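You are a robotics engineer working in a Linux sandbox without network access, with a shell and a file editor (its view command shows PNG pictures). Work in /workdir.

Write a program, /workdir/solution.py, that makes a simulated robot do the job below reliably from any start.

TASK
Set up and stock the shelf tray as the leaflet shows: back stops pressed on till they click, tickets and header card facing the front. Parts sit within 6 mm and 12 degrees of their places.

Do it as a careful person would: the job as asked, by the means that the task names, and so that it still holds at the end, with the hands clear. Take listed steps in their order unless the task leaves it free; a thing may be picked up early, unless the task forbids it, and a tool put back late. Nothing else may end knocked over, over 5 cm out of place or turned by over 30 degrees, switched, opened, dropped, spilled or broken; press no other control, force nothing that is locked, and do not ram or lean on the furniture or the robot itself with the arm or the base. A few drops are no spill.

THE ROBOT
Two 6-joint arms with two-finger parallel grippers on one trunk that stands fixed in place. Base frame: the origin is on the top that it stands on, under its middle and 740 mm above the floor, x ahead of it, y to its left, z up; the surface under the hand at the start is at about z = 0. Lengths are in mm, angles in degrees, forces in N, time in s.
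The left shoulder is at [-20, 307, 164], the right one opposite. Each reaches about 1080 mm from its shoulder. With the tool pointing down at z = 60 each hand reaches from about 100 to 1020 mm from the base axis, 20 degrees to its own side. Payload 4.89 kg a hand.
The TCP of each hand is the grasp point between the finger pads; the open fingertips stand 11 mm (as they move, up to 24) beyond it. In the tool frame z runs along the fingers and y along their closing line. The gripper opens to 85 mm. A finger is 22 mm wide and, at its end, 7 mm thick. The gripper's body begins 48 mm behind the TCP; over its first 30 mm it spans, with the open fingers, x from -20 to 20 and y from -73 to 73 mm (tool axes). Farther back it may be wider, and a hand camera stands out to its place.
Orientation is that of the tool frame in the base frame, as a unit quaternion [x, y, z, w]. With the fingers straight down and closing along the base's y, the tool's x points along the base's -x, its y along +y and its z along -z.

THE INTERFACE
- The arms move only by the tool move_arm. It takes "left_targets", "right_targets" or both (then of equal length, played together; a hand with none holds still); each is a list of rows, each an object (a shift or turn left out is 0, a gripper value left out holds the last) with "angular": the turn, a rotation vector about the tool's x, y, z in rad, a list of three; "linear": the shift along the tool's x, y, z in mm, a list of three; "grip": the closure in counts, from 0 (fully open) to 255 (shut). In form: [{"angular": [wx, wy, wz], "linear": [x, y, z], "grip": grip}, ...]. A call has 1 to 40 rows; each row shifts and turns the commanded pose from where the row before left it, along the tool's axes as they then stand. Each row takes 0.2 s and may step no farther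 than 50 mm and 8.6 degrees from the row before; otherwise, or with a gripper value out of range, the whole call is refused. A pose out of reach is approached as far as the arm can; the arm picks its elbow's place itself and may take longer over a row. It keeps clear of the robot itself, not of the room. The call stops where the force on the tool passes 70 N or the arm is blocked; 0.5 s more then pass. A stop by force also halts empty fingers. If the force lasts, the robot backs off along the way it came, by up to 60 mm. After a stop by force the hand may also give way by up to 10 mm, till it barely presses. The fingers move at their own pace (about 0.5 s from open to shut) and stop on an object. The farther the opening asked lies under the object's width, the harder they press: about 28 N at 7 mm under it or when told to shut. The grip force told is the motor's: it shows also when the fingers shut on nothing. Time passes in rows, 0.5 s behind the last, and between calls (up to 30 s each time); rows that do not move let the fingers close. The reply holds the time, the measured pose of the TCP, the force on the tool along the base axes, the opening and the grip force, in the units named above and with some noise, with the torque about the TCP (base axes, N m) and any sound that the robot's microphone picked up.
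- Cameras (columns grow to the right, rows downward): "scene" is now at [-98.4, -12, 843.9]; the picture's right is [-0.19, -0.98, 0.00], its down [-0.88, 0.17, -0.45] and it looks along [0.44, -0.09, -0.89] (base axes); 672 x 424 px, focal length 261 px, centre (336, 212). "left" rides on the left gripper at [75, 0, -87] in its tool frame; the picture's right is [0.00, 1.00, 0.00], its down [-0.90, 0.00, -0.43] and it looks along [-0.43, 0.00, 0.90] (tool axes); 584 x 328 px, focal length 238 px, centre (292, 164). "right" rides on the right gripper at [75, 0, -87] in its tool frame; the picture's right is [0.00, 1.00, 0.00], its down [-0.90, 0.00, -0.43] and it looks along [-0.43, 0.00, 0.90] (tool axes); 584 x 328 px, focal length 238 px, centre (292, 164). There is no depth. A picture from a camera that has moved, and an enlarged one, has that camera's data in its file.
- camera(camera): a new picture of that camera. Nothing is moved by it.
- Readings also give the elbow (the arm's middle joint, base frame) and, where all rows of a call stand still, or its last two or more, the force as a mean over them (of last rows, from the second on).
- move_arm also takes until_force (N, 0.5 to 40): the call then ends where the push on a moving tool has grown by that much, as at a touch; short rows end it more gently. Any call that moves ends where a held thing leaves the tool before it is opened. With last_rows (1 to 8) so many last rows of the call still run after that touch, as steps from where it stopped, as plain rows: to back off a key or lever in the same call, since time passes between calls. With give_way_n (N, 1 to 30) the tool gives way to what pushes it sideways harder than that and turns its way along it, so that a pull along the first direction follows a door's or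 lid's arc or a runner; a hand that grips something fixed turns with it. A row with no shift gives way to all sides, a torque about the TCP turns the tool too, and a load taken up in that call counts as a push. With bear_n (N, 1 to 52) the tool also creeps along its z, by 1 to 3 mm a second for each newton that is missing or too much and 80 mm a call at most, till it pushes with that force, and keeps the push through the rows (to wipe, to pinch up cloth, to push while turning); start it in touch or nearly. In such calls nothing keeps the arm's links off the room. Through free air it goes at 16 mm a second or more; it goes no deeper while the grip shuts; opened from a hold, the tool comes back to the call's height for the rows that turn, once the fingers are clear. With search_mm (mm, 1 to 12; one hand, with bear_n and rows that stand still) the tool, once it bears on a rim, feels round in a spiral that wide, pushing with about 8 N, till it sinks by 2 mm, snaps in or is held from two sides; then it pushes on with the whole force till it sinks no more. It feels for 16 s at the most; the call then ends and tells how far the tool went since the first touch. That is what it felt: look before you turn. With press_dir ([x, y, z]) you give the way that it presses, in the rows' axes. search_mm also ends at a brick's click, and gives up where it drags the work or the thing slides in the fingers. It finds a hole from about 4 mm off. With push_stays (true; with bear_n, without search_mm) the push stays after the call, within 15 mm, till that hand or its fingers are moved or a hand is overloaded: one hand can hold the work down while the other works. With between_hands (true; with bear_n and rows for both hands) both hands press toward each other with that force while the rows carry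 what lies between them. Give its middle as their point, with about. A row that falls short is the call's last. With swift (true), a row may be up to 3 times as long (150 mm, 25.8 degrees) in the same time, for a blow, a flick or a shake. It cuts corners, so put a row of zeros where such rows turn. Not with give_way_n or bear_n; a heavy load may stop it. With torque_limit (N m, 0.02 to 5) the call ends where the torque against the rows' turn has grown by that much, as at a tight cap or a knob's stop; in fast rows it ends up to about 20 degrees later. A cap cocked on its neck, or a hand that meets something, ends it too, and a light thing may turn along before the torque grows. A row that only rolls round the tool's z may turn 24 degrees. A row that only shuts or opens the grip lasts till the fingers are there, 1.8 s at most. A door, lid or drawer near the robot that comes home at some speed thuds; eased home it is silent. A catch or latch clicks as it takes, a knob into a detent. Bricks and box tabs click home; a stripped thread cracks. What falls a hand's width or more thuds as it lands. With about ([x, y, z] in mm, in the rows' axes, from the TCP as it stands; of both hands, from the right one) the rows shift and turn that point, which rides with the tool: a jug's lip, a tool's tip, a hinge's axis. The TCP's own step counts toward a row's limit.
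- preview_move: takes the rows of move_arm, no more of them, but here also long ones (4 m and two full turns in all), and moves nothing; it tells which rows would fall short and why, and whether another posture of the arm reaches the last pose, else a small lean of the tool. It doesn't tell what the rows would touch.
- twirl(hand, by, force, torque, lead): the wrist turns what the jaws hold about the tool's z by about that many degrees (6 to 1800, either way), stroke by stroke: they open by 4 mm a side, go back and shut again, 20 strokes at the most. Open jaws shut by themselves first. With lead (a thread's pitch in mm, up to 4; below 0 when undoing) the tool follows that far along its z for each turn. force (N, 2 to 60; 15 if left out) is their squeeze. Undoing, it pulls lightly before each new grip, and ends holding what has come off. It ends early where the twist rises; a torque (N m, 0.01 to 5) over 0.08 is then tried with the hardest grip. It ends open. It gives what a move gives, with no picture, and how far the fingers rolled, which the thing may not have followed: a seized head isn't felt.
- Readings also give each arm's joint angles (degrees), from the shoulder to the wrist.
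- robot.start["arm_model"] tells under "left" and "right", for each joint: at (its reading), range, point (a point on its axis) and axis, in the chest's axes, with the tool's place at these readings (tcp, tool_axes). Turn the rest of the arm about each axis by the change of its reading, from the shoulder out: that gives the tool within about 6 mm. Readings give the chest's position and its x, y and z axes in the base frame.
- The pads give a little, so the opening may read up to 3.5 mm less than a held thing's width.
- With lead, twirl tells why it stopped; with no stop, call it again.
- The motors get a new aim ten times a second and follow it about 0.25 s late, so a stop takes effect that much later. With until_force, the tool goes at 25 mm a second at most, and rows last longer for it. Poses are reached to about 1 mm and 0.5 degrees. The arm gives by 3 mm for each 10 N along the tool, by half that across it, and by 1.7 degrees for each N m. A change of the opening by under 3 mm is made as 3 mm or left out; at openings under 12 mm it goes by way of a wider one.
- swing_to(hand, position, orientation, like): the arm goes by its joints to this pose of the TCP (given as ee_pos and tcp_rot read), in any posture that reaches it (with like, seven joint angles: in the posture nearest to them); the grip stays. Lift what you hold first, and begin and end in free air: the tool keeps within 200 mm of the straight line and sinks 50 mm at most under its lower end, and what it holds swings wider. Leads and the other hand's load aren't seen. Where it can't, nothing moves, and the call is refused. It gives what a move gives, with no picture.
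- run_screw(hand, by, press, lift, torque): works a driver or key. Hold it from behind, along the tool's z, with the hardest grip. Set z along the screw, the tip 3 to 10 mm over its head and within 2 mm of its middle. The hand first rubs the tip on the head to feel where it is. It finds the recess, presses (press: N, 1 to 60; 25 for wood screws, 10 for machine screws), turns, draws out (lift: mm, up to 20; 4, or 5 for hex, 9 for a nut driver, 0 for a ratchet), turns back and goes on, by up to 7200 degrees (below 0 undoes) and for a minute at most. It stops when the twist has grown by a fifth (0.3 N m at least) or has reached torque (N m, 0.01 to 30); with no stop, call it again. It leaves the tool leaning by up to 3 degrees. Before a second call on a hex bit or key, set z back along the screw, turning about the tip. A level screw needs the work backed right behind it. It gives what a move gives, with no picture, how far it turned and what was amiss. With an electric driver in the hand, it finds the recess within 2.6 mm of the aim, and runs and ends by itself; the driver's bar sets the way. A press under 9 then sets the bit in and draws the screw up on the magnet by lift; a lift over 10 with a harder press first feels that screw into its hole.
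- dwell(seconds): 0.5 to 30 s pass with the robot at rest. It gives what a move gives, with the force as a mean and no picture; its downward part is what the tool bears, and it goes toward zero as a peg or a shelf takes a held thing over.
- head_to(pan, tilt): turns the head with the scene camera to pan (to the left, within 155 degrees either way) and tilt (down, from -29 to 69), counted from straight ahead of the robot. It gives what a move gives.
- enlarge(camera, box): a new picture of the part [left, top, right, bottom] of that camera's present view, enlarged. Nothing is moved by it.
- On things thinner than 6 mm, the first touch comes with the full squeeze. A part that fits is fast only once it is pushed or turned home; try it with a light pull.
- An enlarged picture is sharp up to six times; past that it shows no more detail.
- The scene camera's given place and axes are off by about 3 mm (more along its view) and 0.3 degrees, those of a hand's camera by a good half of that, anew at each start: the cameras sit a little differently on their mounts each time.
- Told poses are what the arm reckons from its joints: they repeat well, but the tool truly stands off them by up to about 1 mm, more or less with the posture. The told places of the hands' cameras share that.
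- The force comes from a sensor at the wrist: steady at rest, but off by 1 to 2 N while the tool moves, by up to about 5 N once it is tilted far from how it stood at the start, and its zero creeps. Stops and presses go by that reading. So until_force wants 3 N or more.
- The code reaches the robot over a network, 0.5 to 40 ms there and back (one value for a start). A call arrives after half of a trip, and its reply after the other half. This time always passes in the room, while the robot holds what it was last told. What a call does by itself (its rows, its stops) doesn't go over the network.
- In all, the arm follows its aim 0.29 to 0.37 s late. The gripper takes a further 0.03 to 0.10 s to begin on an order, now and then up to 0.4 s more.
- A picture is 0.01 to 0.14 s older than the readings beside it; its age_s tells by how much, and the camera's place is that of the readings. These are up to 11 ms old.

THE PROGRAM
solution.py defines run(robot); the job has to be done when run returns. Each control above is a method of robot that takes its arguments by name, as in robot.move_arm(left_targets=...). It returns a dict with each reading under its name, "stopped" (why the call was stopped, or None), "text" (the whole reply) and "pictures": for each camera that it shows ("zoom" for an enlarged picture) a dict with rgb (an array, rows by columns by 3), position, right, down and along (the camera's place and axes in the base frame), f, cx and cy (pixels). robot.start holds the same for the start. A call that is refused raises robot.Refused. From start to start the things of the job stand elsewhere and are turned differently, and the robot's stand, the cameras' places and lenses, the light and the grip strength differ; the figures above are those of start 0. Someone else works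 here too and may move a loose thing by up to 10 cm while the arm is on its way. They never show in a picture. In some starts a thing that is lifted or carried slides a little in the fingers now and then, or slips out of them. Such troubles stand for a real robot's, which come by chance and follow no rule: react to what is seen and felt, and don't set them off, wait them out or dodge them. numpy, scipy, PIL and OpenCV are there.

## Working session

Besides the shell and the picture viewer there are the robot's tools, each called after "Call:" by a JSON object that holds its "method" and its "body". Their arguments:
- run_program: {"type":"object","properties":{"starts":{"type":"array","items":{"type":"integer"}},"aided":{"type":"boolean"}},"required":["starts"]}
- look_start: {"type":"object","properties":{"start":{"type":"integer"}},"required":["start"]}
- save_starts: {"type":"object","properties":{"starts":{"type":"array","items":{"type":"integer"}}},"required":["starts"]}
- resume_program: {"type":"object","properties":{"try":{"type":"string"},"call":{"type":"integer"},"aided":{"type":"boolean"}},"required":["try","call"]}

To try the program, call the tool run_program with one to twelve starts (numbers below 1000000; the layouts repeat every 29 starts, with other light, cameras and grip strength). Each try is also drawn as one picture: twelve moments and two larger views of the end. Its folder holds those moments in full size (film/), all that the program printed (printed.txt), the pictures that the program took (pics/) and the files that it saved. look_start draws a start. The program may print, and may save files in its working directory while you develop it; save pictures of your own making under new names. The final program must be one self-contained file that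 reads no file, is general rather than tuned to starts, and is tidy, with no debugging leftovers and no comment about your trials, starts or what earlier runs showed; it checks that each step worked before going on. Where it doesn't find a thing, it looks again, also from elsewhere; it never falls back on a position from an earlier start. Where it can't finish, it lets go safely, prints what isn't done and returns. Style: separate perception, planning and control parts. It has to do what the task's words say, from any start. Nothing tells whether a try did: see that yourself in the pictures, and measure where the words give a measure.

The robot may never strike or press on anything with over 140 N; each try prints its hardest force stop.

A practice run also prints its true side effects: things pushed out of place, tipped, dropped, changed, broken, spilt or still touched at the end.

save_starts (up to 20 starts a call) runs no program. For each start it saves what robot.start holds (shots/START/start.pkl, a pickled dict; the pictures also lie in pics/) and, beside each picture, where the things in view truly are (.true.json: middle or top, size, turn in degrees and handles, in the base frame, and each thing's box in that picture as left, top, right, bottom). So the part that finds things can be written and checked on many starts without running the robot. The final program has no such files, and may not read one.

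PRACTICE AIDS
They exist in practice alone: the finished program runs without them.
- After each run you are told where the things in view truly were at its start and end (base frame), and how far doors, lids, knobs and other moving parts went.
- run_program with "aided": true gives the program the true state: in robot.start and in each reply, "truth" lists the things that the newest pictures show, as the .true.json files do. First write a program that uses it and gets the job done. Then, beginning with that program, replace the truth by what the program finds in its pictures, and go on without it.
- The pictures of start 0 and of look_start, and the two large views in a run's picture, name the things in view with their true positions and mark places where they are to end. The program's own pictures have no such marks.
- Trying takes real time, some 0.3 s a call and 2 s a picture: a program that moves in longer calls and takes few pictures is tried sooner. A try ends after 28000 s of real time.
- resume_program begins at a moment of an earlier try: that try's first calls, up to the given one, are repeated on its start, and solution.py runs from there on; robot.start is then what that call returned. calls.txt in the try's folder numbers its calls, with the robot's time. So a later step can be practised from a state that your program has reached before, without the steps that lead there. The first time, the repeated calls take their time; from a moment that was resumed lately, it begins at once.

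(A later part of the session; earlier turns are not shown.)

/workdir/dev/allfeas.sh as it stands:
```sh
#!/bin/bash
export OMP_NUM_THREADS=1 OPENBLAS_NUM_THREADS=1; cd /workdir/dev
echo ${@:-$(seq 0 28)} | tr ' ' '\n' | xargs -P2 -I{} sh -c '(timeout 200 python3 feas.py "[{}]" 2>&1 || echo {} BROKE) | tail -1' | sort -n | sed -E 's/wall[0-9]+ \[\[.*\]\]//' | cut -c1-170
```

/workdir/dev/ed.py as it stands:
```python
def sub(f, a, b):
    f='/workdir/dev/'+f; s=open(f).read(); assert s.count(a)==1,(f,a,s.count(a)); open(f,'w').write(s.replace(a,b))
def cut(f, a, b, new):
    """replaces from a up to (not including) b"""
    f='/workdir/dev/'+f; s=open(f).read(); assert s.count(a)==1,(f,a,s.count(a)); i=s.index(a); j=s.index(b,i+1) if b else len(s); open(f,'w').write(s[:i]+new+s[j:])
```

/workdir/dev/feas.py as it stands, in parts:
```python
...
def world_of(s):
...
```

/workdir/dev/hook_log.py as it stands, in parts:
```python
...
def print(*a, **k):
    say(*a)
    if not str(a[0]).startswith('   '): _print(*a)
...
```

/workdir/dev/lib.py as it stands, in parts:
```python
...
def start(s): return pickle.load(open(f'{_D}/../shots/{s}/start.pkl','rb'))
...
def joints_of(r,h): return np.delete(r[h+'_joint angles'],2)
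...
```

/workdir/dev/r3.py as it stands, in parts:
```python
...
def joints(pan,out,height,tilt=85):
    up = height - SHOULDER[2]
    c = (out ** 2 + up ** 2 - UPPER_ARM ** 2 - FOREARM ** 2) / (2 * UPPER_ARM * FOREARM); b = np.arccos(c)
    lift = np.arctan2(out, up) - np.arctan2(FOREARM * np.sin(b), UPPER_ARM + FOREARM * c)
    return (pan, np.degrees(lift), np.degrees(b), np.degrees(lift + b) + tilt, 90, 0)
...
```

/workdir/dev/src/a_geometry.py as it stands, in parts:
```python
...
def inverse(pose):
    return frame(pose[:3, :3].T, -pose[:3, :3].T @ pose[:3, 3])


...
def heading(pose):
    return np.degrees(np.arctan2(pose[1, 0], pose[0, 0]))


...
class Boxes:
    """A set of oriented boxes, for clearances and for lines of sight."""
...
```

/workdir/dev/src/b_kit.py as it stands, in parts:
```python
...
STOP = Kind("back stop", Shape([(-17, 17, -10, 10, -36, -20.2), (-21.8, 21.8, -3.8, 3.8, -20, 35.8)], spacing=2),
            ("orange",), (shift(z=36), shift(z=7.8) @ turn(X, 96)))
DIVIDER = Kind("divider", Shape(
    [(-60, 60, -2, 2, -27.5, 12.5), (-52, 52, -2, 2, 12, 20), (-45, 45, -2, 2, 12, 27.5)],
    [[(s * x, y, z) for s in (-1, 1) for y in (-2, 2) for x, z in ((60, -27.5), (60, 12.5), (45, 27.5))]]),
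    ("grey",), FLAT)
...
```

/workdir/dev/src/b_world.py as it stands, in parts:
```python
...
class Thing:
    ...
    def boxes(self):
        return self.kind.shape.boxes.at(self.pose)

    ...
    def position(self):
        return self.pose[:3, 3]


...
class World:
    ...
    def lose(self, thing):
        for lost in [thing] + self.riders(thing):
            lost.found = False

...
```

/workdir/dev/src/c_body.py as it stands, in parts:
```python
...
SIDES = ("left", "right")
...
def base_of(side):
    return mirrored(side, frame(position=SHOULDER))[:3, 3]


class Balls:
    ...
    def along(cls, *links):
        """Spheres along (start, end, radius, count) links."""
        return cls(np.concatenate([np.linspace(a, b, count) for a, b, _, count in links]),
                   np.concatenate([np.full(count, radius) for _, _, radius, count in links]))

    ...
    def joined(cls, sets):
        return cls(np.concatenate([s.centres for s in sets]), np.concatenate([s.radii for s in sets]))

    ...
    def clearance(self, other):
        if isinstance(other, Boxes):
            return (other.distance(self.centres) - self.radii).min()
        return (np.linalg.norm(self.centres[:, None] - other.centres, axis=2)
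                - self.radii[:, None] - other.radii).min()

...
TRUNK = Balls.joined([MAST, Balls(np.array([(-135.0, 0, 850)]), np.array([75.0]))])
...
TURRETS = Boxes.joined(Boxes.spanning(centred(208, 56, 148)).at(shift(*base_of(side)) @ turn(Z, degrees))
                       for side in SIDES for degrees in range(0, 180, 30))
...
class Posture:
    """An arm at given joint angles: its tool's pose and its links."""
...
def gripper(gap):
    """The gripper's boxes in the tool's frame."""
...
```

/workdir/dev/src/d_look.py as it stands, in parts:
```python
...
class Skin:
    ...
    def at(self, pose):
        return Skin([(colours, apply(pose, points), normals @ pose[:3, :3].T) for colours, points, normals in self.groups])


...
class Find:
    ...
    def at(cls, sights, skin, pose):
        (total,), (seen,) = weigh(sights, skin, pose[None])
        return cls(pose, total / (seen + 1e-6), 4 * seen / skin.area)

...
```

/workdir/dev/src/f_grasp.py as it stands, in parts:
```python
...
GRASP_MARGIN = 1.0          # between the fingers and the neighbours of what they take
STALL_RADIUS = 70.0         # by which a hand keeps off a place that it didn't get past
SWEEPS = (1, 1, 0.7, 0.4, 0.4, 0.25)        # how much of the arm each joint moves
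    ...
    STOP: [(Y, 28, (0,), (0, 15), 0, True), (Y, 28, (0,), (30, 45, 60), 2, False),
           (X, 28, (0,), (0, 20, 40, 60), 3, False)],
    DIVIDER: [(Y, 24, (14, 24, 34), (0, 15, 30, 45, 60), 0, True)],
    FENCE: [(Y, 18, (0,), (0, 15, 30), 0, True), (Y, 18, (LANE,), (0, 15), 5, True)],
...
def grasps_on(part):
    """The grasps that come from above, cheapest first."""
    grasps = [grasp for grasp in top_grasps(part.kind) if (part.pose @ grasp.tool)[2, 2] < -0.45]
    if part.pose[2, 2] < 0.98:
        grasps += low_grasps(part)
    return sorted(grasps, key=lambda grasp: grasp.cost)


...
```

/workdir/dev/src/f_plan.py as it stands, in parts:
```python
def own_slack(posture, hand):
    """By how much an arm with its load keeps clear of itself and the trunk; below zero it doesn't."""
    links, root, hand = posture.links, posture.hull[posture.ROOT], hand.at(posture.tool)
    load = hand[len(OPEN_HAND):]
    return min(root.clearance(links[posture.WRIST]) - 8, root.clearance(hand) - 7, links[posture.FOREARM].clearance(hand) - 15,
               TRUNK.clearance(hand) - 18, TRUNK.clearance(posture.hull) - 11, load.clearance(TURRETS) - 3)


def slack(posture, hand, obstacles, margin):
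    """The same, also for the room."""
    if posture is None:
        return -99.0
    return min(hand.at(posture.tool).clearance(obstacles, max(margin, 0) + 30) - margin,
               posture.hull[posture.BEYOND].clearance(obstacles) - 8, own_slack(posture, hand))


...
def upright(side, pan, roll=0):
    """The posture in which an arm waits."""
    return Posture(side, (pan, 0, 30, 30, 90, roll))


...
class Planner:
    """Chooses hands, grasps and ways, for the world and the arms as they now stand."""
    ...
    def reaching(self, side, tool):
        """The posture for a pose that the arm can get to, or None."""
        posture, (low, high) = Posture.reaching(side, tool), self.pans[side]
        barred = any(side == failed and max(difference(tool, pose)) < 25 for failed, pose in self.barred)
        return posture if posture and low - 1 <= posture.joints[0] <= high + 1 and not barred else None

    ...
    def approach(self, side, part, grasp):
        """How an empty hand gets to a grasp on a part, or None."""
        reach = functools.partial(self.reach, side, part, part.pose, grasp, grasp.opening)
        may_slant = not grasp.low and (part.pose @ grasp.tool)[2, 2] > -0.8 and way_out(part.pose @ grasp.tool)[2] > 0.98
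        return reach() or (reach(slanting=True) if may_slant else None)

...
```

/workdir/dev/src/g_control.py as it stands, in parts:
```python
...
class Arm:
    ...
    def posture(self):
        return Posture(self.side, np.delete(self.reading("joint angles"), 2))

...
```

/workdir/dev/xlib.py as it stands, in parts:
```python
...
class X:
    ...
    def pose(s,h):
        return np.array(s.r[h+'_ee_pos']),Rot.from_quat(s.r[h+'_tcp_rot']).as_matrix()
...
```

```bash
cd /workdir/dev; cat > t16.py <<'E'
from feas import *
s=16
w=world_of(s);st=start(s);now={h:upright(h,Posture(h,joints_of(st,h)).joints[0]) for h in SIDES}
p=min((t for t in w.things if t.kind is STOP),key=lambda t:np.linalg.norm(t.position[:2]-(124,333)))
print(p.position,heading(p.pose))
for q in w.things:
    if q.kind is STOP and q is not p: w.lose(q)
P=Planner(w,now);print(P.pans)
for g in grasps_on(p):
    tool=p.pose@g.tool
    r=np.linalg.norm(tool[:2,3]-base_of('left')[:2])
    if r<116 or g.opening<g.width+10: continue
    po=Posture.reaching('left',tool)
    a=P.approach('left',p,g)
    obstacles=P.obstacles(p)
    load=Boxes.joined([gripper(g.opening), p.kind.shape.boxes.at(inverse(g.tool))])
    print(g.tool[:3,2].round(2),g.width,tool[:3,3].round(),round(r),po and po.joints.round(),bool(a), po and [(round(slack(q,gripper(g.opening),obstacles,1),1),round(own_slack(q,load),1)) if q else None for q in (P.reaching('left',along(-tool[:3,2],d)@tool) for d in (0,20,45,70,104))])
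E
python3 t16.py
```

```text
[124. 333.  36.] -131.0
{'left': [np.float64(-169.2), np.float64(169.8)], 'right': [np.float64(-169.6), np.float64(169.39999999999998)]}
[ 0.   -0.64 -0.77] 43.6 [131. 327.  66.] 117 [ 16. -20. 150.  93. 106. 161.] True [(np.float64(1.6), np.float64(1.6)), (np.float64(7.7), np.float64(4.0)), (np.float64(18.0), np.float64(18.0)), (np.float64(29.8), np.float64(29.8)), (30, 37.0)]
[ 0.   -0.64 -0.77] 43.6 [131. 327.  66.] 117 [ 16. -20. 150.  93. 106. -19.] True [(np.float64(1.6), np.float64(1.6)), (np.float64(7.7), np.float64(4.0)), (np.float64(18.0), np.float64(18.0)), (np.float64(29.8), np.float64(29.8)), (30, 37.0)]
[ 0.   -0.87 -0.5 ] 43.6 [133. 325.  64.] 120 [ 21.   3. 142.  86. 107. 170.] False [(np.float64(13.5), np.float64(15.2)), (np.float64(5.8), np.float64(8.4)), (np.float64(3.2), np.float64(30.1)), None, None]
[ 0.   -0.87 -0.5 ] 43.6 [133. 325.  64.] 120 [ 21.   3. 142.  86. 107. -10.] True [(np.float64(17.4), np.float64(15.2)), (30, np.float64(8.4)), (30, np.float64(30.1)), (30, 37.0), (30, 37.0)]
```

```bash
cd /workdir/dev; python3 - <<'E'
from ed import *
sub('src/f_grasp.py',"(X, 28, (0,), (0, 20, 40, 60), 3, False)],\n    DIVIDER","(X, 28, (0, 6.5), (0, 20, 40, 60), 3, False)],\n    DIVIDER")
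sub('src/f_plan.py',"TRUNK.clearance(hand) - 18, TRUNK.clearance(posture.hull) - 11, load.clearance(TURRETS) - 3)",
"TRUNK.clearance(hand) - 18, TRUNK.clearance(posture.hull) - 11, load.clearance(TURRETS) - 3,\n               np.linalg.norm((posture.tool[:3, 3] - base_of(posture.side))[:2]) - INNER_REACH)")
sub('src/f_grasp.py',"STALL_RADIUS = 70.0 ","INNER_REACH = 124.0         # from an arm's column; the TCP gets no nearer\nSTALL_RADIUS = 70.0 ")
E
python3 t16.py | cut -c1-120; ./allfeas.sh 16 27 3 9; cd ..; dev/build.sh hook_log.py 2>&1 | tail -2; cat dev/build.sh
```

```text
[124. 333.  36.] -131.0
{'left': [np.float64(-169.2), np.float64(169.8)], 'right': [np.float64(-169.6), np.float64(169.39999999999998)]}
[ 0.   -0.34 -0.94] 43.6 [132. 326.  67.] 119 [  6. -49. 157.  92. 101. 147.] False [(np.float64(-38.1), np.float64(-38.
[ 0.   -0.34 -0.94] 43.6 [132. 326.  67.] 119 [  6. -49. 157.  92. 101. -33.] False [(np.float64(-40.3), np.float64(-40.
[ 0.   -0.64 -0.77] 43.6 [131. 327.  66.] 117 [ 16. -20. 150.  93. 106. 161.] False [(np.float64(-7.4), np.float64(-7.4)
[ 0.   -0.64 -0.77] 43.6 [131. 327.  66.] 117 [ 16. -20. 150.  93. 106. -19.] False [(np.float64(-7.4), np.float64(-7.4)
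[ 0.   -0.64 -0.77] 43.6 [136. 323.  66.] 123 [ 17. -18. 149.  93. 105. 161.] False [(np.float64(-1.0), np.float64(-1.0)
[ 0.   -0.64 -0.77] 43.6 [136. 323.  66.] 123 [ 17. -18. 149.  93. 105. -19.] False [(np.float64(-1.0), np.float64(-1.0)
[ 0.   -0.87 -0.5 ] 43.6 [133. 325.  64.] 120 [ 21.   3. 142.  86. 107. 170.] False [(np.float64(-4.4), np.float64(-4.4)
[ 0.   -0.87 -0.5 ] 43.6 [133. 325.  64.] 120 [ 21.   3. 142.  86. 107. -10.] False [(np.float64(-4.4), np.float64(-4.4)
[ 0.   -0.87 -0.5 ] 43.6 [138. 321.  64.] 126 [ 21.   3. 141.  86. 107. 170.] False [(np.float64(2.0), np.float64(2.0)),
[ 0.   -0.87 -0.5 ] 43.6 [138. 321.  64.] 126 [ 21.   3. 141.  86. 107. -10.] True [(np.float64(2.0), np.float64(2.0)), 
3  l2l2rH17 r3r3r3r2 l2 l14>l16>r2r2l4 r3r3r3 r2 25s
9  r2r3l11>l2 l3l3l3r2 l1 r2r2l2  r2 19s
16  l2r3l20>l2 l3l3l3l2 r2 l2r2r3 r2l4l5 r2 27s
27  pullr[30.  0.] l2l2l12>l2 l3l2l3l2 r2 r8>r2r2r2 r3l4l9>l3 r2 34s
2559 ../solution.py
#!/bin/bash
cd /workdir/dev; cat src/*.py "$@" > ../solution.py; python3 -m py_compile ../solution.py && wc -l ../solution.py
```

Call:
{"method": "run_program", "body": {"starts": [103,146,147,149,151,153,154,156,158,159], "aided": true}}

```text
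start 103: the program ran to its end; ended at 1039 s after 381 calls; force stops 0; side effects: none; picture: runs/036_start103/film.png
truly, at the start (base frame, mm): shelf tray plate middle [328.0, 0.0, 18.0], turned -90.0 degrees; lane divider middle [331.0, 202.0, 36.0], turned 1.0 degrees; lane divider middle [331.0, 236.0, 36.0], turned 1.0 degrees; lane divider middle [330.0, 270.0, 36.0], turned 1.0 degrees; lane divider middle [330.0, 304.0, 36.0], turned 1.0 degrees; front fence middle [477.0, -6.0, 26.0], turned -94.0 degrees; header card middle [588.0, -272.0, 73.0], turned -83.0 degrees; mini liner carton middle [125.0, -112.0, 44.0], turned -112.0 degrees; cotton swab carton middle [445.0, -369.0, 44.0], turned -15.0 degrees; green price ticket middle [257.0, -249.0, 24.0], turned -92.0 degrees; fabric plaster carton middle [383.0, -218.0, 44.0], turned 101.0 degrees; red price ticket middle [254.0, -324.0, 24.0], turned -92.0 degrees; back stop middle [191.0, 320.0, 36.0], turned -80.0 degrees; back stop middle [372.0, 407.0, 36.0], turned -47.0 degrees; shelf tray leaflet middle [631.0, 173.0, 133.0], turned -87.0 degrees; card holder middle [588.0, -272.0, 20.0], turned -83.0 degrees
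truly, at the end (base frame, mm): shelf tray plate middle [328.0, 0.0, 18.0], turned -90.0 degrees; lane divider middle [337.0, -111.0, 40.0], turned 0.0 degrees; lane divider middle [337.0, -37.0, 40.0], turned 0.0 degrees; lane divider middle [336.0, 37.0, 40.0], turned 0.0 degrees; lane divider middle [336.0, 111.0, 40.0], turned 0.0 degrees; front fence middle [266.0, 1.0, 30.0], turned -90.0 degrees; header card middle [413.0, 0.0, 77.0], turned -90.0 degrees; mini liner carton middle [294.0, 75.0, 56.0], turned -90.0 degrees; purple price ticket middle [242.0, 74.0, 28.0], turned -90.0 degrees; cotton swab carton middle [294.0, 0.0, 56.0], turned 90.0 degrees; green price ticket middle [243.0, 0.0, 28.0], turned -90.0 degrees; fabric plaster carton middle [297.0, -75.0, 56.0], turned 90.0 degrees; red price ticket middle [242.0, -74.0, 28.0], turned -90.0 degrees; back stop middle [328.0, -74.0, 48.0], turned 90.0 degrees; back stop middle [328.0, 0.0, 48.0], turned -90.0 degrees; back stop middle [328.0, 74.0, 48.0], turned -90.0 degrees
The tray is set up and stocked.

start 146: the program ran to its end; ended at 1043 s after 373 calls; force stops 0; side effects: none; picture: runs/036_start146/film.png
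truly, at the start (base frame, mm): shelf tray plate middle [304.0, -9.0, 18.0], turned 176.0 degrees; lane divider middle [235.0, 187.0, 36.0], turned 17.0 degrees; lane divider middle [225.0, 219.0, 36.0], turned 17.0 degrees; lane divider middle [215.0, 251.0, 36.0], turned 17.0 degrees; lane divider middle [205.0, 284.0, 36.0], turned 17.0 degrees; front fence middle [503.0, -3.0, 26.0], turned -88.0 degrees; header card middle [603.0, -267.0, 73.0], turned -57.0 degrees; purple price ticket middle [225.0, -304.0, 24.0], turned -58.0 degrees; cotton swab carton middle [451.0, -197.0, 44.0], turned 142.0 degrees; green price ticket middle [145.0, -177.0, 24.0], turned -58.0 degrees; fabric plaster carton middle [357.0, -216.0, 44.0], turned -172.0 degrees; red price ticket middle [185.0, -241.0, 24.0], turned -58.0 degrees; back stop middle [294.0, 416.0, 8.0], turned -46.0 degrees; back stop middle [382.0, 315.0, 8.0], turned -177.0 degrees; back stop middle [497.0, 328.0, 8.0], turned 146.0 degrees; shelf tray leaflet middle [673.0, 88.0, 133.0], turned -86.0 degrees
truly, at the end (base frame, mm): shelf tray plate middle [304.0, -9.0, 18.0], turned 176.0 degrees; lane divider middle [193.0, -9.0, 40.0], turned -95.0 degrees; lane divider middle [267.0, -15.0, 40.0], turned -94.0 degrees; lane divider middle [414.0, -26.0, 40.0], turned -94.0 degrees; lane divider middle [341.0, -20.0, 40.0], turned 86.0 degrees; front fence middle [308.0, 53.0, 30.0], turned -4.0 degrees; header card middle [299.0, -92.0, 77.0], turned 176.0 degrees; mini liner carton middle [381.0, 18.0, 56.0], turned -4.0 degrees; purple price ticket middle [385.0, 71.0, 28.0], turned 176.0 degrees; cotton swab carton middle [307.0, 24.0, 56.0], turned 176.0 degrees; green price ticket middle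 [310.0, 76.0, 28.0], turned 176.0 degrees; fabric plaster carton middle [232.0, 28.0, 56.0], turned 176.0 degrees; red price ticket middle [237.0, 81.0, 28.0], turned 176.0 degrees; back stop middle [304.0, -9.0, 48.0], turned -4.0 degrees; back stop middle [378.0, -14.0, 48.0], turned 176.0 degrees; back stop middle [230.0, -4.0, 48.0], turned 176.0 degrees
The tray is set up and stocked.

start 147: the program ran to its end; ended at 1114 s after 406 calls; force stops 0; side effects: none; picture: runs/036_start147/film.png
truly, at the start (base frame, mm): shelf tray plate middle [328.0, -50.0, 18.0], turned -90.0 degrees; lane divider middle [366.0, 167.0, 36.0], turned 5.0 degrees; lane divider middle [363.0, 200.0, 36.0], turned 5.0 degrees; lane divider middle [360.0, 234.0, 36.0], turned 5.0 degrees; lane divider middle [357.0, 268.0, 36.0], turned 5.0 degrees; front fence middle [488.0, -91.0, 26.0], turned -90.0 degrees; header card middle [471.0, -409.0, 73.0], turned -93.0 degrees; mini liner carton middle [247.0, -570.0, 44.0], turned 9.0 degrees; cotton swab carton middle [383.0, -408.0, 44.0], turned -27.0 degrees; green price ticket middle [243.0, -283.0, 24.0], turned -107.0 degrees; fabric plaster carton middle [383.0, -252.0, 44.0], turned 46.0 degrees; back stop middle [243.0, 326.0, 36.0], turned -63.0 degrees; back stop middle [234.0, 259.0, 36.0], turned -104.0 degrees; back stop middle [416.0, 347.0, 36.0], turned -80.0 degrees; shelf tray leaflet middle [645.0, 15.0, 133.0], turned -95.0 degrees; fence holder middle [488.0, -91.0, 10.0], turned -90.0 degrees
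truly, at the end (base frame, mm): shelf tray plate middle [328.0, -50.0, 18.0], turned -90.0 degrees; lane divider middle [335.0, -161.0, 40.0], turned 0.0 degrees; lane divider middle [335.0, -87.0, 40.0], turned 0.0 degrees; lane divider middle [336.0, -13.0, 40.0], turned 0.0 degrees; lane divider middle [336.0, 61.0, 40.0], turned 0.0 degrees; front fence middle [266.0, -51.0, 30.0], turned -90.0 degrees; header card middle [413.0, -50.0, 77.0], turned -90.0 degrees; mini liner carton middle [295.0, 25.0, 56.0], turned 90.0 degrees; purple price ticket middle [242.0, 25.0, 28.0], turned -90.0 degrees; cotton swab carton middle [295.0, -49.0, 56.0], turned 90.0 degrees; green price ticket middle [242.0, -50.0, 28.0], turned -90.0 degrees; fabric plaster carton middle [295.0, -124.0, 56.0], turned 90.0 degrees; red price ticket middle [242.0, -124.0, 28.0], turned -90.0 degrees; back stop middle [328.0, -124.0, 48.0], turned -90.0 degrees; back stop middle [328.0, -50.0, 48.0], turned -90.0 degrees; back stop middle [328.0, 24.0, 48.0], turned -90.0 degrees
Setback: the divider slipped out of the fingers.
The tray is set up and stocked.

start 149: the program ran to its end; ended at 1110 s after 417 calls; force stops 0; side effects: none; picture: runs/036_start149/film.png
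truly, at the start (base frame, mm): shelf tray plate middle [328.0, 100.0, 18.0], turned -90.0 degrees; lane divider middle [385.0, 290.0, 36.0], turned 1.0 degrees; lane divider middle [385.0, 324.0, 36.0], turned 1.0 degrees; lane divider middle [384.0, 358.0, 36.0], turned 1.0 degrees; lane divider middle [384.0, 392.0, 36.0], turned 1.0 degrees; front fence middle [481.0, 49.0, 26.0], turned -87.0 degrees; header card middle [491.0, -211.0, 73.0], turned -113.0 degrees; mini liner carton middle [127.0, -288.0, 44.0], turned 90.0 degrees; purple price ticket middle [245.0, -294.0, 24.0], turned -100.0 degrees; cotton swab carton middle [157.0, -60.0, 44.0], turned 20.0 degrees; green price ticket middle [271.0, -146.0, 24.0], turned -100.0 degrees; fabric plaster carton middle [345.0, -186.0, 44.0], turned -120.0 degrees; red price ticket middle [258.0, -220.0, 24.0], turned -100.0 degrees; back stop middle [269.0, 394.0, 36.0], turned -66.0 degrees; back stop middle [361.0, 505.0, 8.0], turned -114.0 degrees; back stop middle [566.0, 343.0, 8.0], turned -6.0 degrees
truly, at the end (base frame, mm): shelf tray plate middle [328.0, 100.0, 18.0], turned -90.0 degrees; lane divider middle [337.0, 211.0, 40.0], turned 0.0 degrees; lane divider middle [336.0, 137.0, 40.0], turned 0.0 degrees; lane divider middle [336.0, 63.0, 40.0], turned 0.0 degrees; lane divider middle [336.0, -11.0, 40.0], turned 0.0 degrees; front fence middle [266.0, 100.0, 30.0], turned -90.0 degrees; header card middle [411.0, 100.0, 77.0], turned -90.0 degrees; mini liner carton middle [295.0, 174.0, 56.0], turned 90.0 degrees; purple price ticket middle [242.0, 174.0, 28.0], turned -90.0 degrees; cotton swab carton middle [294.0, 99.0, 56.0], turned 89.0 degrees; green price ticket middle [242.0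, 100.0, 28.0], turned -90.0 degrees; fabric plaster carton middle [296.0, 26.0, 56.0], turned -90.0 degrees; red price ticket middle [242.0, 27.0, 28.0], turned -90.0 degrees; back stop middle [328.0, 174.0, 48.0], turned -90.0 degrees; back stop middle [328.0, 100.0, 48.0], turned 90.0 degrees; back stop middle [328.0, 26.0, 48.0], turned -90.0 degrees
Setback: the back stop slipped out of the fingers.
Setback: the header card slipped out of the fingers.
The tray is set up and stocked.

start 151: the program ran to its end; ended at 1060 s after 380 calls; force stops 0; side effects: none; picture: runs/036_start151/film.png
truly, at the start (base frame, mm): shelf tray plate middle [295.0, 49.0, 18.0], turned 73.0 degrees; lane divider middle [237.0, 266.0, 36.0], turned 8.0 degrees; lane divider middle [232.0, 300.0, 36.0], turned 8.0 degrees; lane divider middle [228.0, 334.0, 36.0], turned 8.0 degrees; lane divider middle [223.0, 367.0, 36.0], turned 8.0 degrees; front fence middle [496.0, 19.0, 26.0], turned -100.0 degrees; header card middle [404.0, -289.0, 73.0], turned -98.0 degrees; mini liner carton middle [86.0, -65.0, 44.0], turned -134.0 degrees; purple price ticket middle [278.0, -352.0, 24.0], turned -92.0 degrees; cotton swab carton middle [579.0, -286.0, 44.0], turned 130.0 degrees; green price ticket middle [284.0, -202.0, 24.0], turned -92.0 degrees; fabric plaster carton middle [197.0, -285.0, 44.0], turned -144.0 degrees; red price ticket middle [281.0, -277.0, 24.0], turned -92.0 degrees; back stop middle [367.0, 322.0, 36.0], turned -127.0 degrees; back stop middle [344.0, 450.0, 36.0], turned -72.0 degrees; back stop middle [502.0, 447.0, 8.0], turned 102.0 degrees
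truly, at the end (base frame, mm): shelf tray plate middle [295.0, 49.0, 18.0], turned 73.0 degrees; lane divider middle [254.0, -54.0, 40.0], turned -17.0 degrees; lane divider middle [276.0, 16.0, 40.0], turned -17.0 degrees; lane divider middle [298.0, 87.0, 40.0], turned -17.0 degrees; lane divider middle [321.0, 158.0, 40.0], turned -17.0 degrees; front fence middle [355.0, 31.0, 30.0], turned -107.0 degrees; header card middle [216.0, 74.0, 77.0], turned 73.0 degrees; mini liner carton middle [305.0, -33.0, 56.0], turned -107.0 degrees; purple price ticket middle [355.0, -47.0, 28.0], turned 73.0 degrees; cotton swab carton middle [327.0, 39.0, 56.0], turned 73.0 degrees; green price ticket middle [378.0, 24.0, 28.0], turned 73.0 degrees; fabric plaster carton middle [350.0, 109.0, 56.0], turned -108.0 degrees; red price ticket middle [399.0, 94.0, 28.0], turned 73.0 degrees; back stop middle [295.0, 49.0, 48.0], turned -107.0 degrees; back stop middle [273.0, -22.0, 48.0], turned -107.0 degrees; back stop middle [317.0, 120.0, 48.0], turned 72.0 degrees
The tray is set up and stocked.

start 153: the program ran to its end; ended at 1069 s after 382 calls; force stops 0; side effects: none; picture: runs/036_start153/film.png
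truly, at the start (base frame, mm): shelf tray plate middle [267.0, 193.0, 18.0], turned -30.0 degrees; lane divider middle [418.0, 403.0, 36.0], turned 2.0 degrees; lane divider middle [416.0, 437.0, 36.0], turned 2.0 degrees; lane divider middle [415.0, 471.0, 36.0], turned 2.0 degrees; lane divider middle [413.0, 505.0, 36.0], turned 2.0 degrees; front fence middle [477.0, 164.0, 26.0], turned -86.0 degrees; header card middle [477.0, -136.0, 73.0], turned -80.0 degrees; mini liner carton middle [56.0, 104.0, 44.0], turned 90.0 degrees; purple price ticket middle [276.0, -171.0, 24.0], turned -76.0 degrees; cotton swab carton middle [102.0, -140.0, 44.0], turned 100.0 degrees; green price ticket middle [241.0, -25.0, 24.0], turned -76.0 degrees; fabric plaster carton middle [364.0, -28.0, 44.0], turned 17.0 degrees; red price ticket middle [259.0, -98.0, 24.0], turned -76.0 degrees; back stop middle [192.0, 551.0, 8.0], turned 29.0 degrees; back stop middle [306.0, 569.0, 36.0], turned -55.0 degrees; back stop middle [399.0, 601.0, 36.0], turned -64.0 degrees
truly, at the end (base frame, mm): shelf tray plate middle [267.0, 193.0, 18.0], turned -30.0 degrees; lane divider middle [175.0, 255.0, 40.0], turned 60.0 degrees; lane divider middle [239.0, 218.0, 40.0], turned 60.0 degrees; lane divider middle [303.0, 181.0, 40.0], turned 60.0 degrees; lane divider middle [367.0, 144.0, 40.0], turned 60.0 degrees; front fence middle [236.0, 139.0, 30.0], turned -30.0 degrees; header card middle [309.0, 265.0, 77.0], turned -30.0 degrees; mini liner carton middle [186.0, 200.0, 56.0], turned 150.0 degrees; purple price ticket middle [160.0, 156.0, 28.0], turned -30.0 degrees; cotton swab carton middle [250.0, 164.0, 56.0], turned 150.0 degrees; green price ticket middle [224.0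, 118.0, 28.0], turned -30.0 degrees; fabric plaster carton middle [316.0, 127.0, 56.0], turned -31.0 degrees; red price ticket middle [288.0, 81.0, 28.0], turned -30.0 degrees; back stop middle [331.0, 156.0, 48.0], turned -30.0 degrees; back stop middle [203.0, 230.0, 48.0], turned -30.0 degrees; back stop middle [267.0, 193.0, 48.0], turned -30.0 degrees
The tray is set up and stocked.

start 154: the program ran to its end; ended at 1119 s after 401 calls; force stops 0; side effects: none; picture: runs/036_start154/film.png
truly, at the start (base frame, mm): shelf tray plate middle [328.0, -100.0, 18.0], turned -90.0 degrees; lane divider middle [272.0, 95.0, 36.0], turned -2.0 degrees; lane divider middle [273.0, 129.0, 36.0], turned -2.0 degrees; lane divider middle [274.0, 163.0, 36.0], turned -2.0 degrees; lane divider middle [276.0, 197.0, 36.0], turned -2.0 degrees; front fence middle [493.0, -166.0, 26.0], turned -92.0 degrees; header card middle [513.0, -424.0, 73.0], turned -77.0 degrees; mini liner carton middle [147.0, -207.0, 44.0], turned -85.0 degrees; cotton swab carton middle [348.0, -366.0, 44.0], turned -80.0 degrees; fabric plaster carton middle [150.0, -83.0, 44.0], turned -13.0 degrees; back stop middle [131.0, 264.0, 36.0], turned -69.0 degrees; back stop middle [274.0, 276.0, 36.0], turned -112.0 degrees; back stop middle [366.0, 330.0, 8.0], turned 121.0 degrees; card holder middle [513.0, -424.0, 20.0], turned -77.0 degrees; shelf tray leaflet middle [663.0, -72.0, 133.0], turned -96.0 degrees; ticket card box middle [723.0, -700.0, 38.0], turned -86.0 degrees
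truly, at the end (base frame, mm): shelf tray plate middle [328.0, -100.0, 18.0], turned -90.0 degrees; lane divider middle [335.0, -211.0, 40.0], turned 0.0 degrees; lane divider middle [336.0, -137.0, 40.0], turned 0.0 degrees; lane divider middle [336.0, -63.0, 40.0], turned 0.0 degrees; lane divider middle [336.0, 11.0, 40.0], turned 0.0 degrees; front fence middle [265.0, -101.0, 30.0], turned -90.0 degrees; header card middle [437.0, -441.0, 7.0], turned -79.0 degrees; mini liner carton middle [293.0, -28.0, 56.0], turned -91.0 degrees; purple price ticket middle [242.0, -26.0, 28.0], turned -90.0 degrees; cotton swab carton middle [294.0, -101.0, 56.0], turned -90.0 degrees; green price ticket middle [242.0, -100.0, 28.0], turned -90.0 degrees; fabric plaster carton middle [294.0, -176.0, 56.0], turned -90.0 degrees; red price ticket middle [242.0, -174.0, 28.0], turned -90.0 degrees; back stop middle [328.0, -100.0, 48.0], turned -90.0 degrees; back stop middle [328.0, -26.0, 48.0], turned -90.0 degrees; back stop middle [328.0, -174.0, 48.0], turned 90.0 degrees
Setback: the fence slipped out of the fingers.
Setback: the header card slipped out of the fingers.
Not in place: header card

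start 156: the program ran to its end; ended at 1031 s after 379 calls; force stops 0; side effects: none; picture: runs/036_start156/film.png
truly, at the start (base frame, mm): shelf tray plate middle [272.0, 65.0, 18.0], turned -178.0 degrees; lane divider middle [350.0, 244.0, 36.0], turned 2.0 degrees; lane divider middle [348.0, 278.0, 36.0], turned 2.0 degrees; lane divider middle [347.0, 312.0, 36.0], turned 2.0 degrees; lane divider middle [345.0, 346.0, 36.0], turned 2.0 degrees; front fence middle [475.0, 76.0, 26.0], turned -102.0 degrees; header card middle [456.0, -303.0, 73.0], turned -80.0 degrees; mini liner carton middle [559.0, -327.0, 44.0], turned 68.0 degrees; purple price ticket middle [294.0, -243.0, 24.0], turned -88.0 degrees; cotton swab carton middle [360.0, -259.0, 44.0], turned -76.0 degrees; green price ticket middle [288.0, -93.0, 24.0], turned -88.0 degrees; fabric plaster carton middle [205.0, -374.0, 44.0], turned -97.0 degrees; red price ticket middle [291.0, -168.0, 24.0], turned -88.0 degrees; back stop middle [240.0, 348.0, 36.0], turned -93.0 degrees; back stop middle [368.0, 456.0, 36.0], turned -53.0 degrees; back stop middle [473.0, 316.0, 8.0], turned -159.0 degrees
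truly, at the end (base frame, mm): shelf tray plate middle [272.0, 65.0, 18.0], turned -178.0 degrees; lane divider middle [162.0, 53.0, 40.0], turned -88.0 degrees; lane divider middle [235.0, 56.0, 40.0], turned -88.0 degrees; lane divider middle [383.0, 62.0, 40.0], turned -88.0 degrees; lane divider middle [310.0, 59.0, 40.0], turned -88.0 degrees; front fence middle [269.0, 128.0, 30.0], turned -178.0 degrees; header card middle [276.0, -18.0, 77.0], turned -178.0 degrees; mini liner carton middle [345.0, 101.0, 56.0], turned 2.0 degrees; cotton swab carton middle [272.0, 98.0, 56.0], turned 2.0 degrees; green price ticket middle [269.0, 151.0, 28.0], turned -178.0 degrees; fabric plaster carton middle [196.0, 96.0, 56.0], turned -177.0 degrees; red price ticket middle [195.0, 148.0, 28.0], turned -178.0 degrees; back stop middle [272.0, 65.0, 48.0], turned -178.0 degrees; back stop middle [346.0, 68.0, 48.0], turned 3.0 degrees; back stop middle [198.0, 62.0, 48.0], turned -178.0 degrees; fence holder middle [475.0, 77.0, 10.0], turned -102.0 degrees
The tray is set up and stocked.

start 158: the program ran to its end; ended at 1098 s after 400 calls; force stops 0; side effects: none; picture: runs/036_start158/film.png
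truly, at the start (base frame, mm): shelf tray plate middle [328.0, 200.0, 18.0], turned -90.0 degrees; lane divider middle [250.0, 377.0, 36.0], turned -4.0 degrees; lane divider middle [253.0, 411.0, 36.0], turned -4.0 degrees; lane divider middle [255.0, 445.0, 36.0], turned -4.0 degrees; lane divider middle [257.0, 479.0, 36.0], turned -4.0 degrees; front fence middle [490.0, 168.0, 26.0], turned -93.0 degrees; header card middle [418.0, -176.0, 73.0], turned -75.0 degrees; mini liner carton middle [367.0, 9.0, 44.0], turned 175.0 degrees; purple price ticket middle [288.0, -166.0, 24.0], turned -82.0 degrees; cotton swab carton middle [165.0, -16.0, 44.0], turned 178.0 degrees; green price ticket middle [267.0, -17.0, 24.0], turned -82.0 degrees; fabric plaster carton middle [149.0, 108.0, 44.0], turned -37.0 degrees; red price ticket middle [278.0, -91.0, 24.0], turned -82.0 degrees; back stop middle [171.0, 598.0, 8.0], turned 156.0 degrees; back stop middle [243.0, 565.0, 36.0], turned -126.0 degrees; back stop middle [396.0, 584.0, 8.0], turned -95.0 degrees
truly, at the end (base frame, mm): shelf tray plate middle [328.0, 200.0, 18.0], turned -90.0 degrees; lane divider middle [336.0, 237.0, 40.0], turned 0.0 degrees; lane divider middle [337.0, 311.0, 40.0], turned 0.0 degrees; lane divider middle [336.0, 163.0, 40.0], turned 0.0 degrees; lane divider middle [337.0, 89.0, 40.0], turned 0.0 degrees; front fence middle [266.0, 199.0, 30.0], turned -90.0 degrees; header card middle [411.0, 200.0, 77.0], turned -90.0 degrees; mini liner carton middle [296.0, 274.0, 56.0], turned 90.0 degrees; purple price ticket middle [242.0, 275.0, 28.0], turned -90.0 degrees; cotton swab carton middle [296.0, 200.0, 56.0], turned -90.0 degrees; green price ticket middle [242.0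, 200.0, 28.0], turned -90.0 degrees; fabric plaster carton middle [295.0, 126.0, 56.0], turned -90.0 degrees; red price ticket middle [242.0, 126.0, 28.0], turned -90.0 degrees; back stop middle [328.0, 126.0, 48.0], turned -90.0 degrees; back stop middle [328.0, 274.0, 48.0], turned -90.0 degrees; back stop middle [328.0, 200.0, 48.0], turned 90.0 degrees
The tray is set up and stocked.

start 159: the program ran to its end; ended at 289 s after 95 calls; force stops 0; side effects: none; picture: runs/036_start159/film.png
truly, at the start (base frame, mm): shelf tray plate middle [328.0, 100.0, 18.0], turned -90.0 degrees; lane divider middle [261.0, 294.0, 36.0], turned -8.0 degrees; lane divider middle [265.0, 328.0, 36.0], turned -8.0 degrees; lane divider middle [270.0, 362.0, 36.0], turned -8.0 degrees; lane divider middle [275.0, 395.0, 36.0], turned -8.0 degrees; front fence middle [473.0, 84.0, 26.0], turned -87.0 degrees; header card middle [450.0, -217.0, 73.0], turned -90.0 degrees; mini liner carton middle [359.0, -170.0, 44.0], turned -81.0 degrees; purple price ticket middle [266.0, -247.0, 24.0], turned -93.0 degrees; cotton swab carton middle [83.0, -83.0, 44.0], turned 178.0 degrees; green price ticket middle [274.0, -97.0, 24.0], turned -93.0 degrees; fabric plaster carton middle [631.0, -126.0, 44.0], turned -8.0 degrees; red price ticket middle [270.0, -172.0, 24.0], turned -93.0 degrees; back stop middle [265.0, 503.0, 8.0], turned 31.0 degrees; back stop middle [335.0, 492.0, 36.0], turned -87.0 degrees; shelf tray leaflet middle [618.0, 156.0, 133.0], turned -90.0 degrees
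truly, at the end (base frame, mm): shelf tray plate middle [328.0, 100.0, 18.0], turned -90.0 degrees; lane divider middle [261.0, 294.0, 36.0], turned -8.0 degrees; lane divider middle [265.0, 328.0, 36.0], turned -8.0 degrees; lane divider middle [270.0, 362.0, 36.0], turned -8.0 degrees; lane divider middle [275.0, 395.0, 36.0], turned -8.0 degrees; front fence middle [473.0, 84.0, 26.0], turned -87.0 degrees; header card middle [450.0, -217.0, 73.0], turned -90.0 degrees; mini liner carton middle [359.0, -170.0, 44.0], turned -81.0 degrees; purple price ticket middle [266.0, -247.0, 24.0], turned -93.0 degrees; cotton swab carton middle [83.0, -83.0, 44.0], turned 178.0 degrees; green price ticket middle [274.0, -97.0, 24.0], turned -93.0 degrees; fabric plaster carton middle [631.0, -126.0, 44.0], turned -8.0 degrees; red price ticket middle [270.0, -172.0, 24.0], turned -93.0 degrees; back stop middle [159.0, 506.0, 8.0], turned -67.0 degrees; back stop middle [328.0, 100.0, 48.0], turned 90.0 degrees; back stop middle [328.0, 174.0, 48.0], turned -90.0 degrees
Not in place: back stop, divider, divider, divider, divider, fence, purple carton, green carton, red carton, purple ticket, green ticket, red ticket, header card
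```

```bash
cd /workdir; tail -12 runs/036_start159/trace.txt | cut -c1-200; grep -n "slipped" -B6 -A30 runs/036_start154/trace.txt | tail -45 | cut -c1-200
```

```text
#87 t266 l move_by<pick<carry_out [419.1, 560.7, 98.7] F[-0.2, -0.5, -0.1] T[0.04, -0.05, 0.0] g7.9/34.6  
#88 t271 l travel<put<carry_out [326.7, 100.8, 171.3] F[0.2, -0.2, 0.4] T[0.03, 0.03, 0.0] g7.9/35.0  
   fit take_aim<put<carry_out plate [327.7 100.6   0. ] -90.02 moved [-0.1  0.1] -0.1 sup 0.62 1102 [0.13 0.13 0.09]
   fit take_aim<put<carry_out plate [327.7 100.6   0. ] -90.02 moved [-0.   0.2] -0.1 sup 0.62 1102 [0.13 0.13 0.09]
#90 t275 l feel<touch<touch<lower<put<carry_out [328.2, 101.0, 100.9] F[-0.4, -0.2, 0.5] T[0.03, -0.07, -0.02] g7.9/34.8  
#91 t280 l feel<touch<touch<lower<put<carry_out [328.1, 100.5, 81.9] F[-0.3, -0.5, 2.0] T[0.1, 0.05, 0.0] g7.9/34.6 TOUCH21 
   short 1.3 [-0.3  0.1] [ 0.   0.3 -0.1]
#92 t284 l feel<press<put<carry_out [327.9, 100.5, 80.7] F[-7.8, 4.1, 34.6] T[0.35, 0.25, -0.01] g7.9/34.6  heard: snap
#93 t285 l press<put<carry_out [327.9, 100.6, 80.7] F[-7.7, 3.9, 34.3] T[0.36, 0.25, -0.01] g7.9/35.1  
#94 t287 l set_gap<let_go<put<carry_out [327.8, 100.6, 80.7] F[0.2, -1.1, 1.3] T[0.15, 0.02, -0.02] g13.7/0.0  
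#95 t289 l move_by<put<carry_out [328.2, 101.3, 148.2] F[-0.2, -0.1, 0.2] T[0.0, -0.04, -0.02] g13.7/0.0  
Not in place: back stop, divider, divider, divider, divider, fence, purple carton, green carton, red carton, purple ticket, green ticket, red ticket, header card
254-#209 t583 l set_gap<take_hold<grip<pick<carry_out [491.9, -168.7, 51.7] F[0.3, 1.7, -0.1] T[-0.28, 0.05, 0.01] g4.0/28.2  
255-#210 t585 l move_by<pick<carry_out [491.9, -168.6, 80.8] F[0.1, 1.0, -1.4] T[-0.14, 0.02, -0.02] g4.0/28.0  
256-#211 t588 l travel<put<carry_out [263.9, -100.8, 147.4] F[0.4, 0.9, -0.1] T[-0.09, 0.07, -0.01] g4.0/28.0  
257-   fit take_aim<put<carry_out plate [ 326.4 -100.4    0. ] -90.03 moved [0.6 0.6] 0.1 sup 0.75 734 [0.16 0.12 0.1 ]
258-   fit take_aim<put<carry_out plate [ 326.4 -100.4    0. ] -90.03 moved [0.2 0.1] 0.0 sup 0.76 723 [0.16 0.12 0.1 ]
259-#213 t592 l feel<touch<touch<lower<put<carry_out [264.5, -102.5, 79.8] F[0.0, 0.2, -0.2] T[-0.02, 0.03, 0.01] g4.0/28.0  
260-#214 t597 l feel<touch<touch<lower<put<carry_out [264.4, -101.1, 59.8] F[1.0, 1.5, 1.0] T[-0.04, 0.09, -0.06] g4.0/27.8 TOUCH21 
261-   short 4.1 [ 0.9 -0. ] [-0.1  0.   0.1]
262-#215 t599 l move_by<touch<touch<feel_slide<lower<put<carry_out [264.5, -102.7, 77.7] F[0.3, 0.8, -0.1] T[-0.11, 0.04, -0.02] g4.0/28.4  
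--
478-   fit measure<size_up<pick<carry_out header card [ 512.5 -425.    73. ] -77.48 moved [1.7 1.5] 0.3 sup 0.62 232 [0.21 0.16 0.16]
479-   presence size_up<pick<carry_out header card 1.00/0.13
480-#373 t1044 r feel<grip<pick<carry_out [513.0, -425.5, 134.9] F[0.4, -0.4, 0.5] T[0.05, 0.04, 0.0] g16.0/0.0  
481-#374 t1045 r set_gap<take_hold<grip<pick<carry_out [513.0, -425.5, 135.0] F[0.6, -0.4, 0.7] T[0.05, 0.06, 0.0] g4.0/27.7  
482-#375 t1047 r move_by<pick<carry_out [512.7, -425.4, 164.7] F[0.3, -0.4, -0.7] T[0.05, 0.03, 0.01] g4.0/28.2  
483-#376 t1049 r travel<put<carry_out [513.1, -417.0, 244.8] F[0.4, -0.8, 0.2] T[0.09, 0.03, -0.02] g0.0/24.3 stopped in row 6 (right hand): the held thing left the tool; the commanded pose is now the
484:Setback: the header card slipped out of the fingers.
485-#377 t1051 r travel<look_from<look_at<look_round<find_again<prepare [549.0, -354.4, 220.4] F[0.6, -0.8, -0.1] T[0.1, 0.1, -0.02] g85.2/0.0  
486-#379 t1056 r travel<look_from<look_at<look_round<find_again<prepare [441.7, -416.8, 220.0] F[0.6, -0.1, 0.1] T[0.01, 0.09, -0.01] g85.2/0.0  
487-#381 t1061 r travel<look_from<look_at<look_round<find_again<prepare [549.2, -478.6, 220.4] F[0.1, -0.1, 0.3] T[0.01, 0.01, -0.01] g85.2/0.2  
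488-   fit measure<measure_round<find_again<prepare header card holder [ 513.1 -425.3    0. ] 102.85 moved [ 0.3 -0.5] 0.2 sup 0.36 910 [0.38 0.21 0.18]
489-   search header card [ 425. -445.    2.] -78 1.00/5.16
490-#384 t1067 r travel<look_from<look_at<pin_down<find_again<prepare [402.2, -484.4, 170.0] F[1.0, 0.0, 0.7] T[0.02, 0.14, -0.02] g85.2/0.1  
491-#386 t1072 r travel<look_from<look_at<pin_down<find_again<prepare [402.9, -401.9, 170.6] F[0.5, -0.3, 0.2] T[0.04, 0.06, -0.01] g85.2/0.0  
492-#388 t1076 r travel<look_from<look_at<pin_down<find_again<prepare [474.4, -443.4, 169.6] F[0.5, 0.0, 0.2] T[-0.01, 0.06, -0.01] g85.2/0.1  
493-   fallen header card 3 [ 435.8 -441.8    6.6] up [-0.98 -0.2  -0.07] head -79 None sup 0.68
494-#390 t1086 r travel<look_from<look_at<read_print<prepare [322.8, -464.2, 123.1] F[0.6, -0.2, 0.1] T[0.02, 0.09, 0.0] g85.2/0.1  
495-   fit measure<read_print<prepare header card [ 436.3 -441.4    6.6] -78.49 moved [-0.3 -0. ] -0.0 sup 0.69 164 [0.22 0.16 0.14]
496-   print header card 1 votes 0 head -78 up -0.07
497-#392 t1093 r travel<look_from<look_at<read_print<prepare [549.2, -418.2, 123.1] F[0.2, -0.4, 0.0] T[0.05, 0.02, -0.01] g85.2/0.1  
498-   fit measure<read_print<prepare header card [ 436.2 -441.5    6.6] -78.4 moved [0.1 0. ] -0.0 sup 0.60 236 [0.18 0.16 0.13]
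499-   print header card 2 votes 0 head -78 up -0.07
500-#394 t1100 r travel<look_from<look_at<read_print<prepare [411.7, -446.2, 123.3] F[0.8, 0.0, 0.2] T[0.01, 0.14, -0.01] g85.2/0.0  
501-   fit measure<read_print<prepare header card [ 436.2 -441.5    6.6] -78.43 moved [ 0.1 -0. ] 0.0 sup 0.62 416 [0.12 0.11 0.09]
502-   print header card 3 votes 0 head -78 up -0.07
503-#396 t1107 r travel<look_from<look_at<read_print<prepare [461.0, -436.2, 123.2] F[0.1, -0.4, 0.1] T[0.06, 0.0, 0.01] g85.2/0.0  
504-   fit measure<read_print<prepare header card [ 436.  -441.6    6.6] -78.45 moved [-0.  0.] 0.0 sup 0.57 580 [0.11 0.1  0.09]
505-   print header card 4 votes 0 head -78 up -0.07
506-#398 t1112 r travel<look_from<look_at<read_print<prepare [364.7, -394.7, 123.2] F[0.8, -0.3, 0.3] T[0.05, 0.09, 0.0] g85.2/0.1  
507-   fit measure<read_print<prepare header card [ 436.1 -441.5    6.6] -78.46 moved [-0. -0.] 0.0 sup 0.56 798 [0.1  0.1  0.08]
508-   print header card 5 votes 0 head -78 up -0.07
509-#400 t1119 r travel<look_from<look_at<read_print<prepare [501.0, -495.0, 123.2] F[0.6, -0.2, -0.2] T[0.04, 0.09, -0.01] g85.2/0.0  
510-   fit measure<read_print<prepare header card [ 436.  -441.5    6.6] -78.48 moved [-0.1  0. ] 0.0 sup 0.53 1039 [0.09 0.09 0.08]
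511-   print header card 6 votes 0 head -78 up -0.07
512-Not in place: header card
```

```bash
cd /workdir; cat dev/src/b_kit.py
```

```text
# =====================================================================================
# THE KIT, as the leaflet draws it. A part's frame lies in its middle, with x along its
# length and z up; its front looks along -y. Other things have theirs on the underside.
# =====================================================================================

COLOURS = ("purple", "green", "red")        # of the lanes, left to right, seen from the front
LANE = 74.1                                 # from one lane to the next
PLATE_TOP, HOLDER_TOP = 12.0, 8.0
POST = (23.8, 9.8, 7.5)                     # that a back stop is pressed on


class Shape:
    """A rigid body: boxes for clearances and sight, an outline for fitting to pictures."""

    def __init__(self, spans, bodies=None, lines=(), spacing=3.0):
        self.boxes = spans if isinstance(spans, Boxes) else Boxes.spanning(*spans)
        self.bodies = self.boxes.corners() if bodies is None else np.array(bodies, float)
        self.outline = Outline(self.bodies, spacing, lines)
        self.corners = self.bodies.reshape(-1, 3)
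        self.size = np.ptp(self.corners, axis=0)


@dataclass(eq=False)
class Kind:
    name: str
    shape: Shape
    colours: tuple                          # that it comes in
    rests: tuple = (frame(),)               # ways to stay on the bare table
    has_front: bool = False
    slots: tuple = ()

    @property
    def height(self):
        return self.shape.size[2]

    @property
    def is_long(self):
        return self.shape.size[0] > 100


@dataclass(eq=False)
class Slot:
    """A place for a part on the plate or in a holder."""
    kind: Kind
    floor: np.ndarray
    rim: float                              # how far what takes the part stands above the floor
    colour: str = None

    @property
    def seat(self):
        return self.floor @ shift(z=self.kind.height / 2)

    def takes(self, kind):
        """Whether such a part can wait here: a ticket stands in any shallow slot."""
        return kind is self.kind or kind is TICKET and self.rim < TICKET.height / 2


def centred(length, depth, height):
    return (-length / 2, length / 2, -depth / 2, depth / 2, -height / 2, height / 2)


def footed(length, depth, height):
    return (-length / 2, length / 2, -depth / 2, depth / 2, 0, height)


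FLAT = (shift(z=2) @ turn(X, 90),)
STOP = Kind("back stop", Shape([(-17, 17, -10, 10, -36, -20.2), (-21.8, 21.8, -3.8, 3.8, -20, 35.8)], spacing=2),
            ("orange",), (shift(z=36), shift(z=7.8) @ turn(X, 96)))
DIVIDER = Kind("divider", Shape(
    [(-60, 60, -2, 2, -27.5, 12.5), (-52, 52, -2, 2, 12, 20), (-45, 45, -2, 2, 12, 27.5)],
    [[(s * x, y, z) for s in (-1, 1) for y in (-2, 2) for x, z in ((60, -27.5), (60, 12.5), (45, 27.5))]]),
    ("grey",), FLAT)
FENCE = Kind("fence", Shape([centred(226, 4, 36)]), ("grey",), FLAT)
CARTON = Kind("carton", Shape([centred(58, 42, 88)]), COLOURS,
              (shift(z=44), shift(z=21) @ turn(X, 90), shift(z=29) @ turn(Y, 90)))
TICKET = Kind("ticket", Shape([centred(50, 4, 32)], spacing=2), COLOURS, FLAT, True)
HEADER = Kind("header card", Shape([centred(200, 4, 130)]), ("teal",), FLAT + (shift(z=2) @ turn(X, -90),), True)
PARTS = (STOP, DIVIDER, FENCE, CARTON, TICKET, HEADER)


def slot_walls(slot, play, wall):
    """The block round a slot."""
    length, depth = slot.kind.shape.size[:2] + 2 * (np.array(play) + wall)
    return Boxes.spanning(footed(length, depth, slot.rim)).at(slot.floor)


def plate_kind():
    """The plate. Its slots are in the order of the leaflet's steps."""
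    def row(kind, y, rim, lanes=(0,), degrees=0):
        return [Slot(kind, shift(k * LANE, y, PLATE_TOP) @ turn(Z, degrees), rim, colour)
                for k, colour in zip(lanes, itertools.cycle(kind.colours))]

    slots = (row(STOP, 0.6, 8, (-1, 0, 1)) + row(DIVIDER, 8.5, 12, (-1.5, -0.5, 0.5, 1.5), 90) + row(FENCE, -62, 12)
             + row(CARTON, -33, 0, (-1, 0, 1)) + row(TICKET, -85.6, 8, (-1, 0, 1)) + row(HEADER, 84, 24))
    boxes, lines = [Boxes.spanning(footed(270, 190, PLATE_TOP))], []
    for slot in slots:
        if slot.kind is STOP:
            boxes.append(Boxes.spanning(footed(*POST)).at(slot.floor))
        elif slot.kind is not CARTON:
            wall, mouth = (4, 4.1) if slot.kind is HEADER else (3, 3.7)
            boxes.append(slot_walls(slot, (0.5, 0.5), wall))
            half = slot.kind.shape.size[0] / 2 + 0.5
            lines += [(*apply(slot.floor, [(-half, y, slot.rim), (half, y, slot.rim)]), Z, Z) for y in (-mouth, mouth)]
    return Kind("plate", Shape(Boxes.joined(boxes), lines=lines, spacing=4.0), ("grey",), slots=slots)


def holder_kind(kind, length, depth, rim, places):
    slots = [Slot(kind, shift(x, y, HOLDER_TOP), rim) for x, y in places]
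    boxes = [Boxes.spanning(footed(length, depth, HOLDER_TOP))] + [slot_walls(slot, (3, 1.2), 4.2) for slot in slots]
    return Kind(f"{kind.name} holder", Shape(Boxes.joined(boxes), spacing=4.0), ("wood",), slots=slots)


PLATE = plate_kind()
HOLDERS = (holder_kind(HEADER, 225, 60, 32, [(0, 0)]),
           holder_kind(DIVIDER, 150, 140, 12, [(0, y) for y in (-51, -17, 17, 51)]),
           holder_kind(FENCE, 250, 45, 12, [(0, 0)]),
           holder_kind(TICKET, 230, 40, 12, [(x, 0) for x in (-75, 0, 75)]))
LEAFLET = Kind("leaflet", Shape(Boxes.spanning(centred(420, 5, 326)).at(shift(z=133) @ turn(X, -36))), ("grey",))
STOCK_BOX = Kind("stock box", Shape([footed(110, 65, 75)]), ("yellow",))
```

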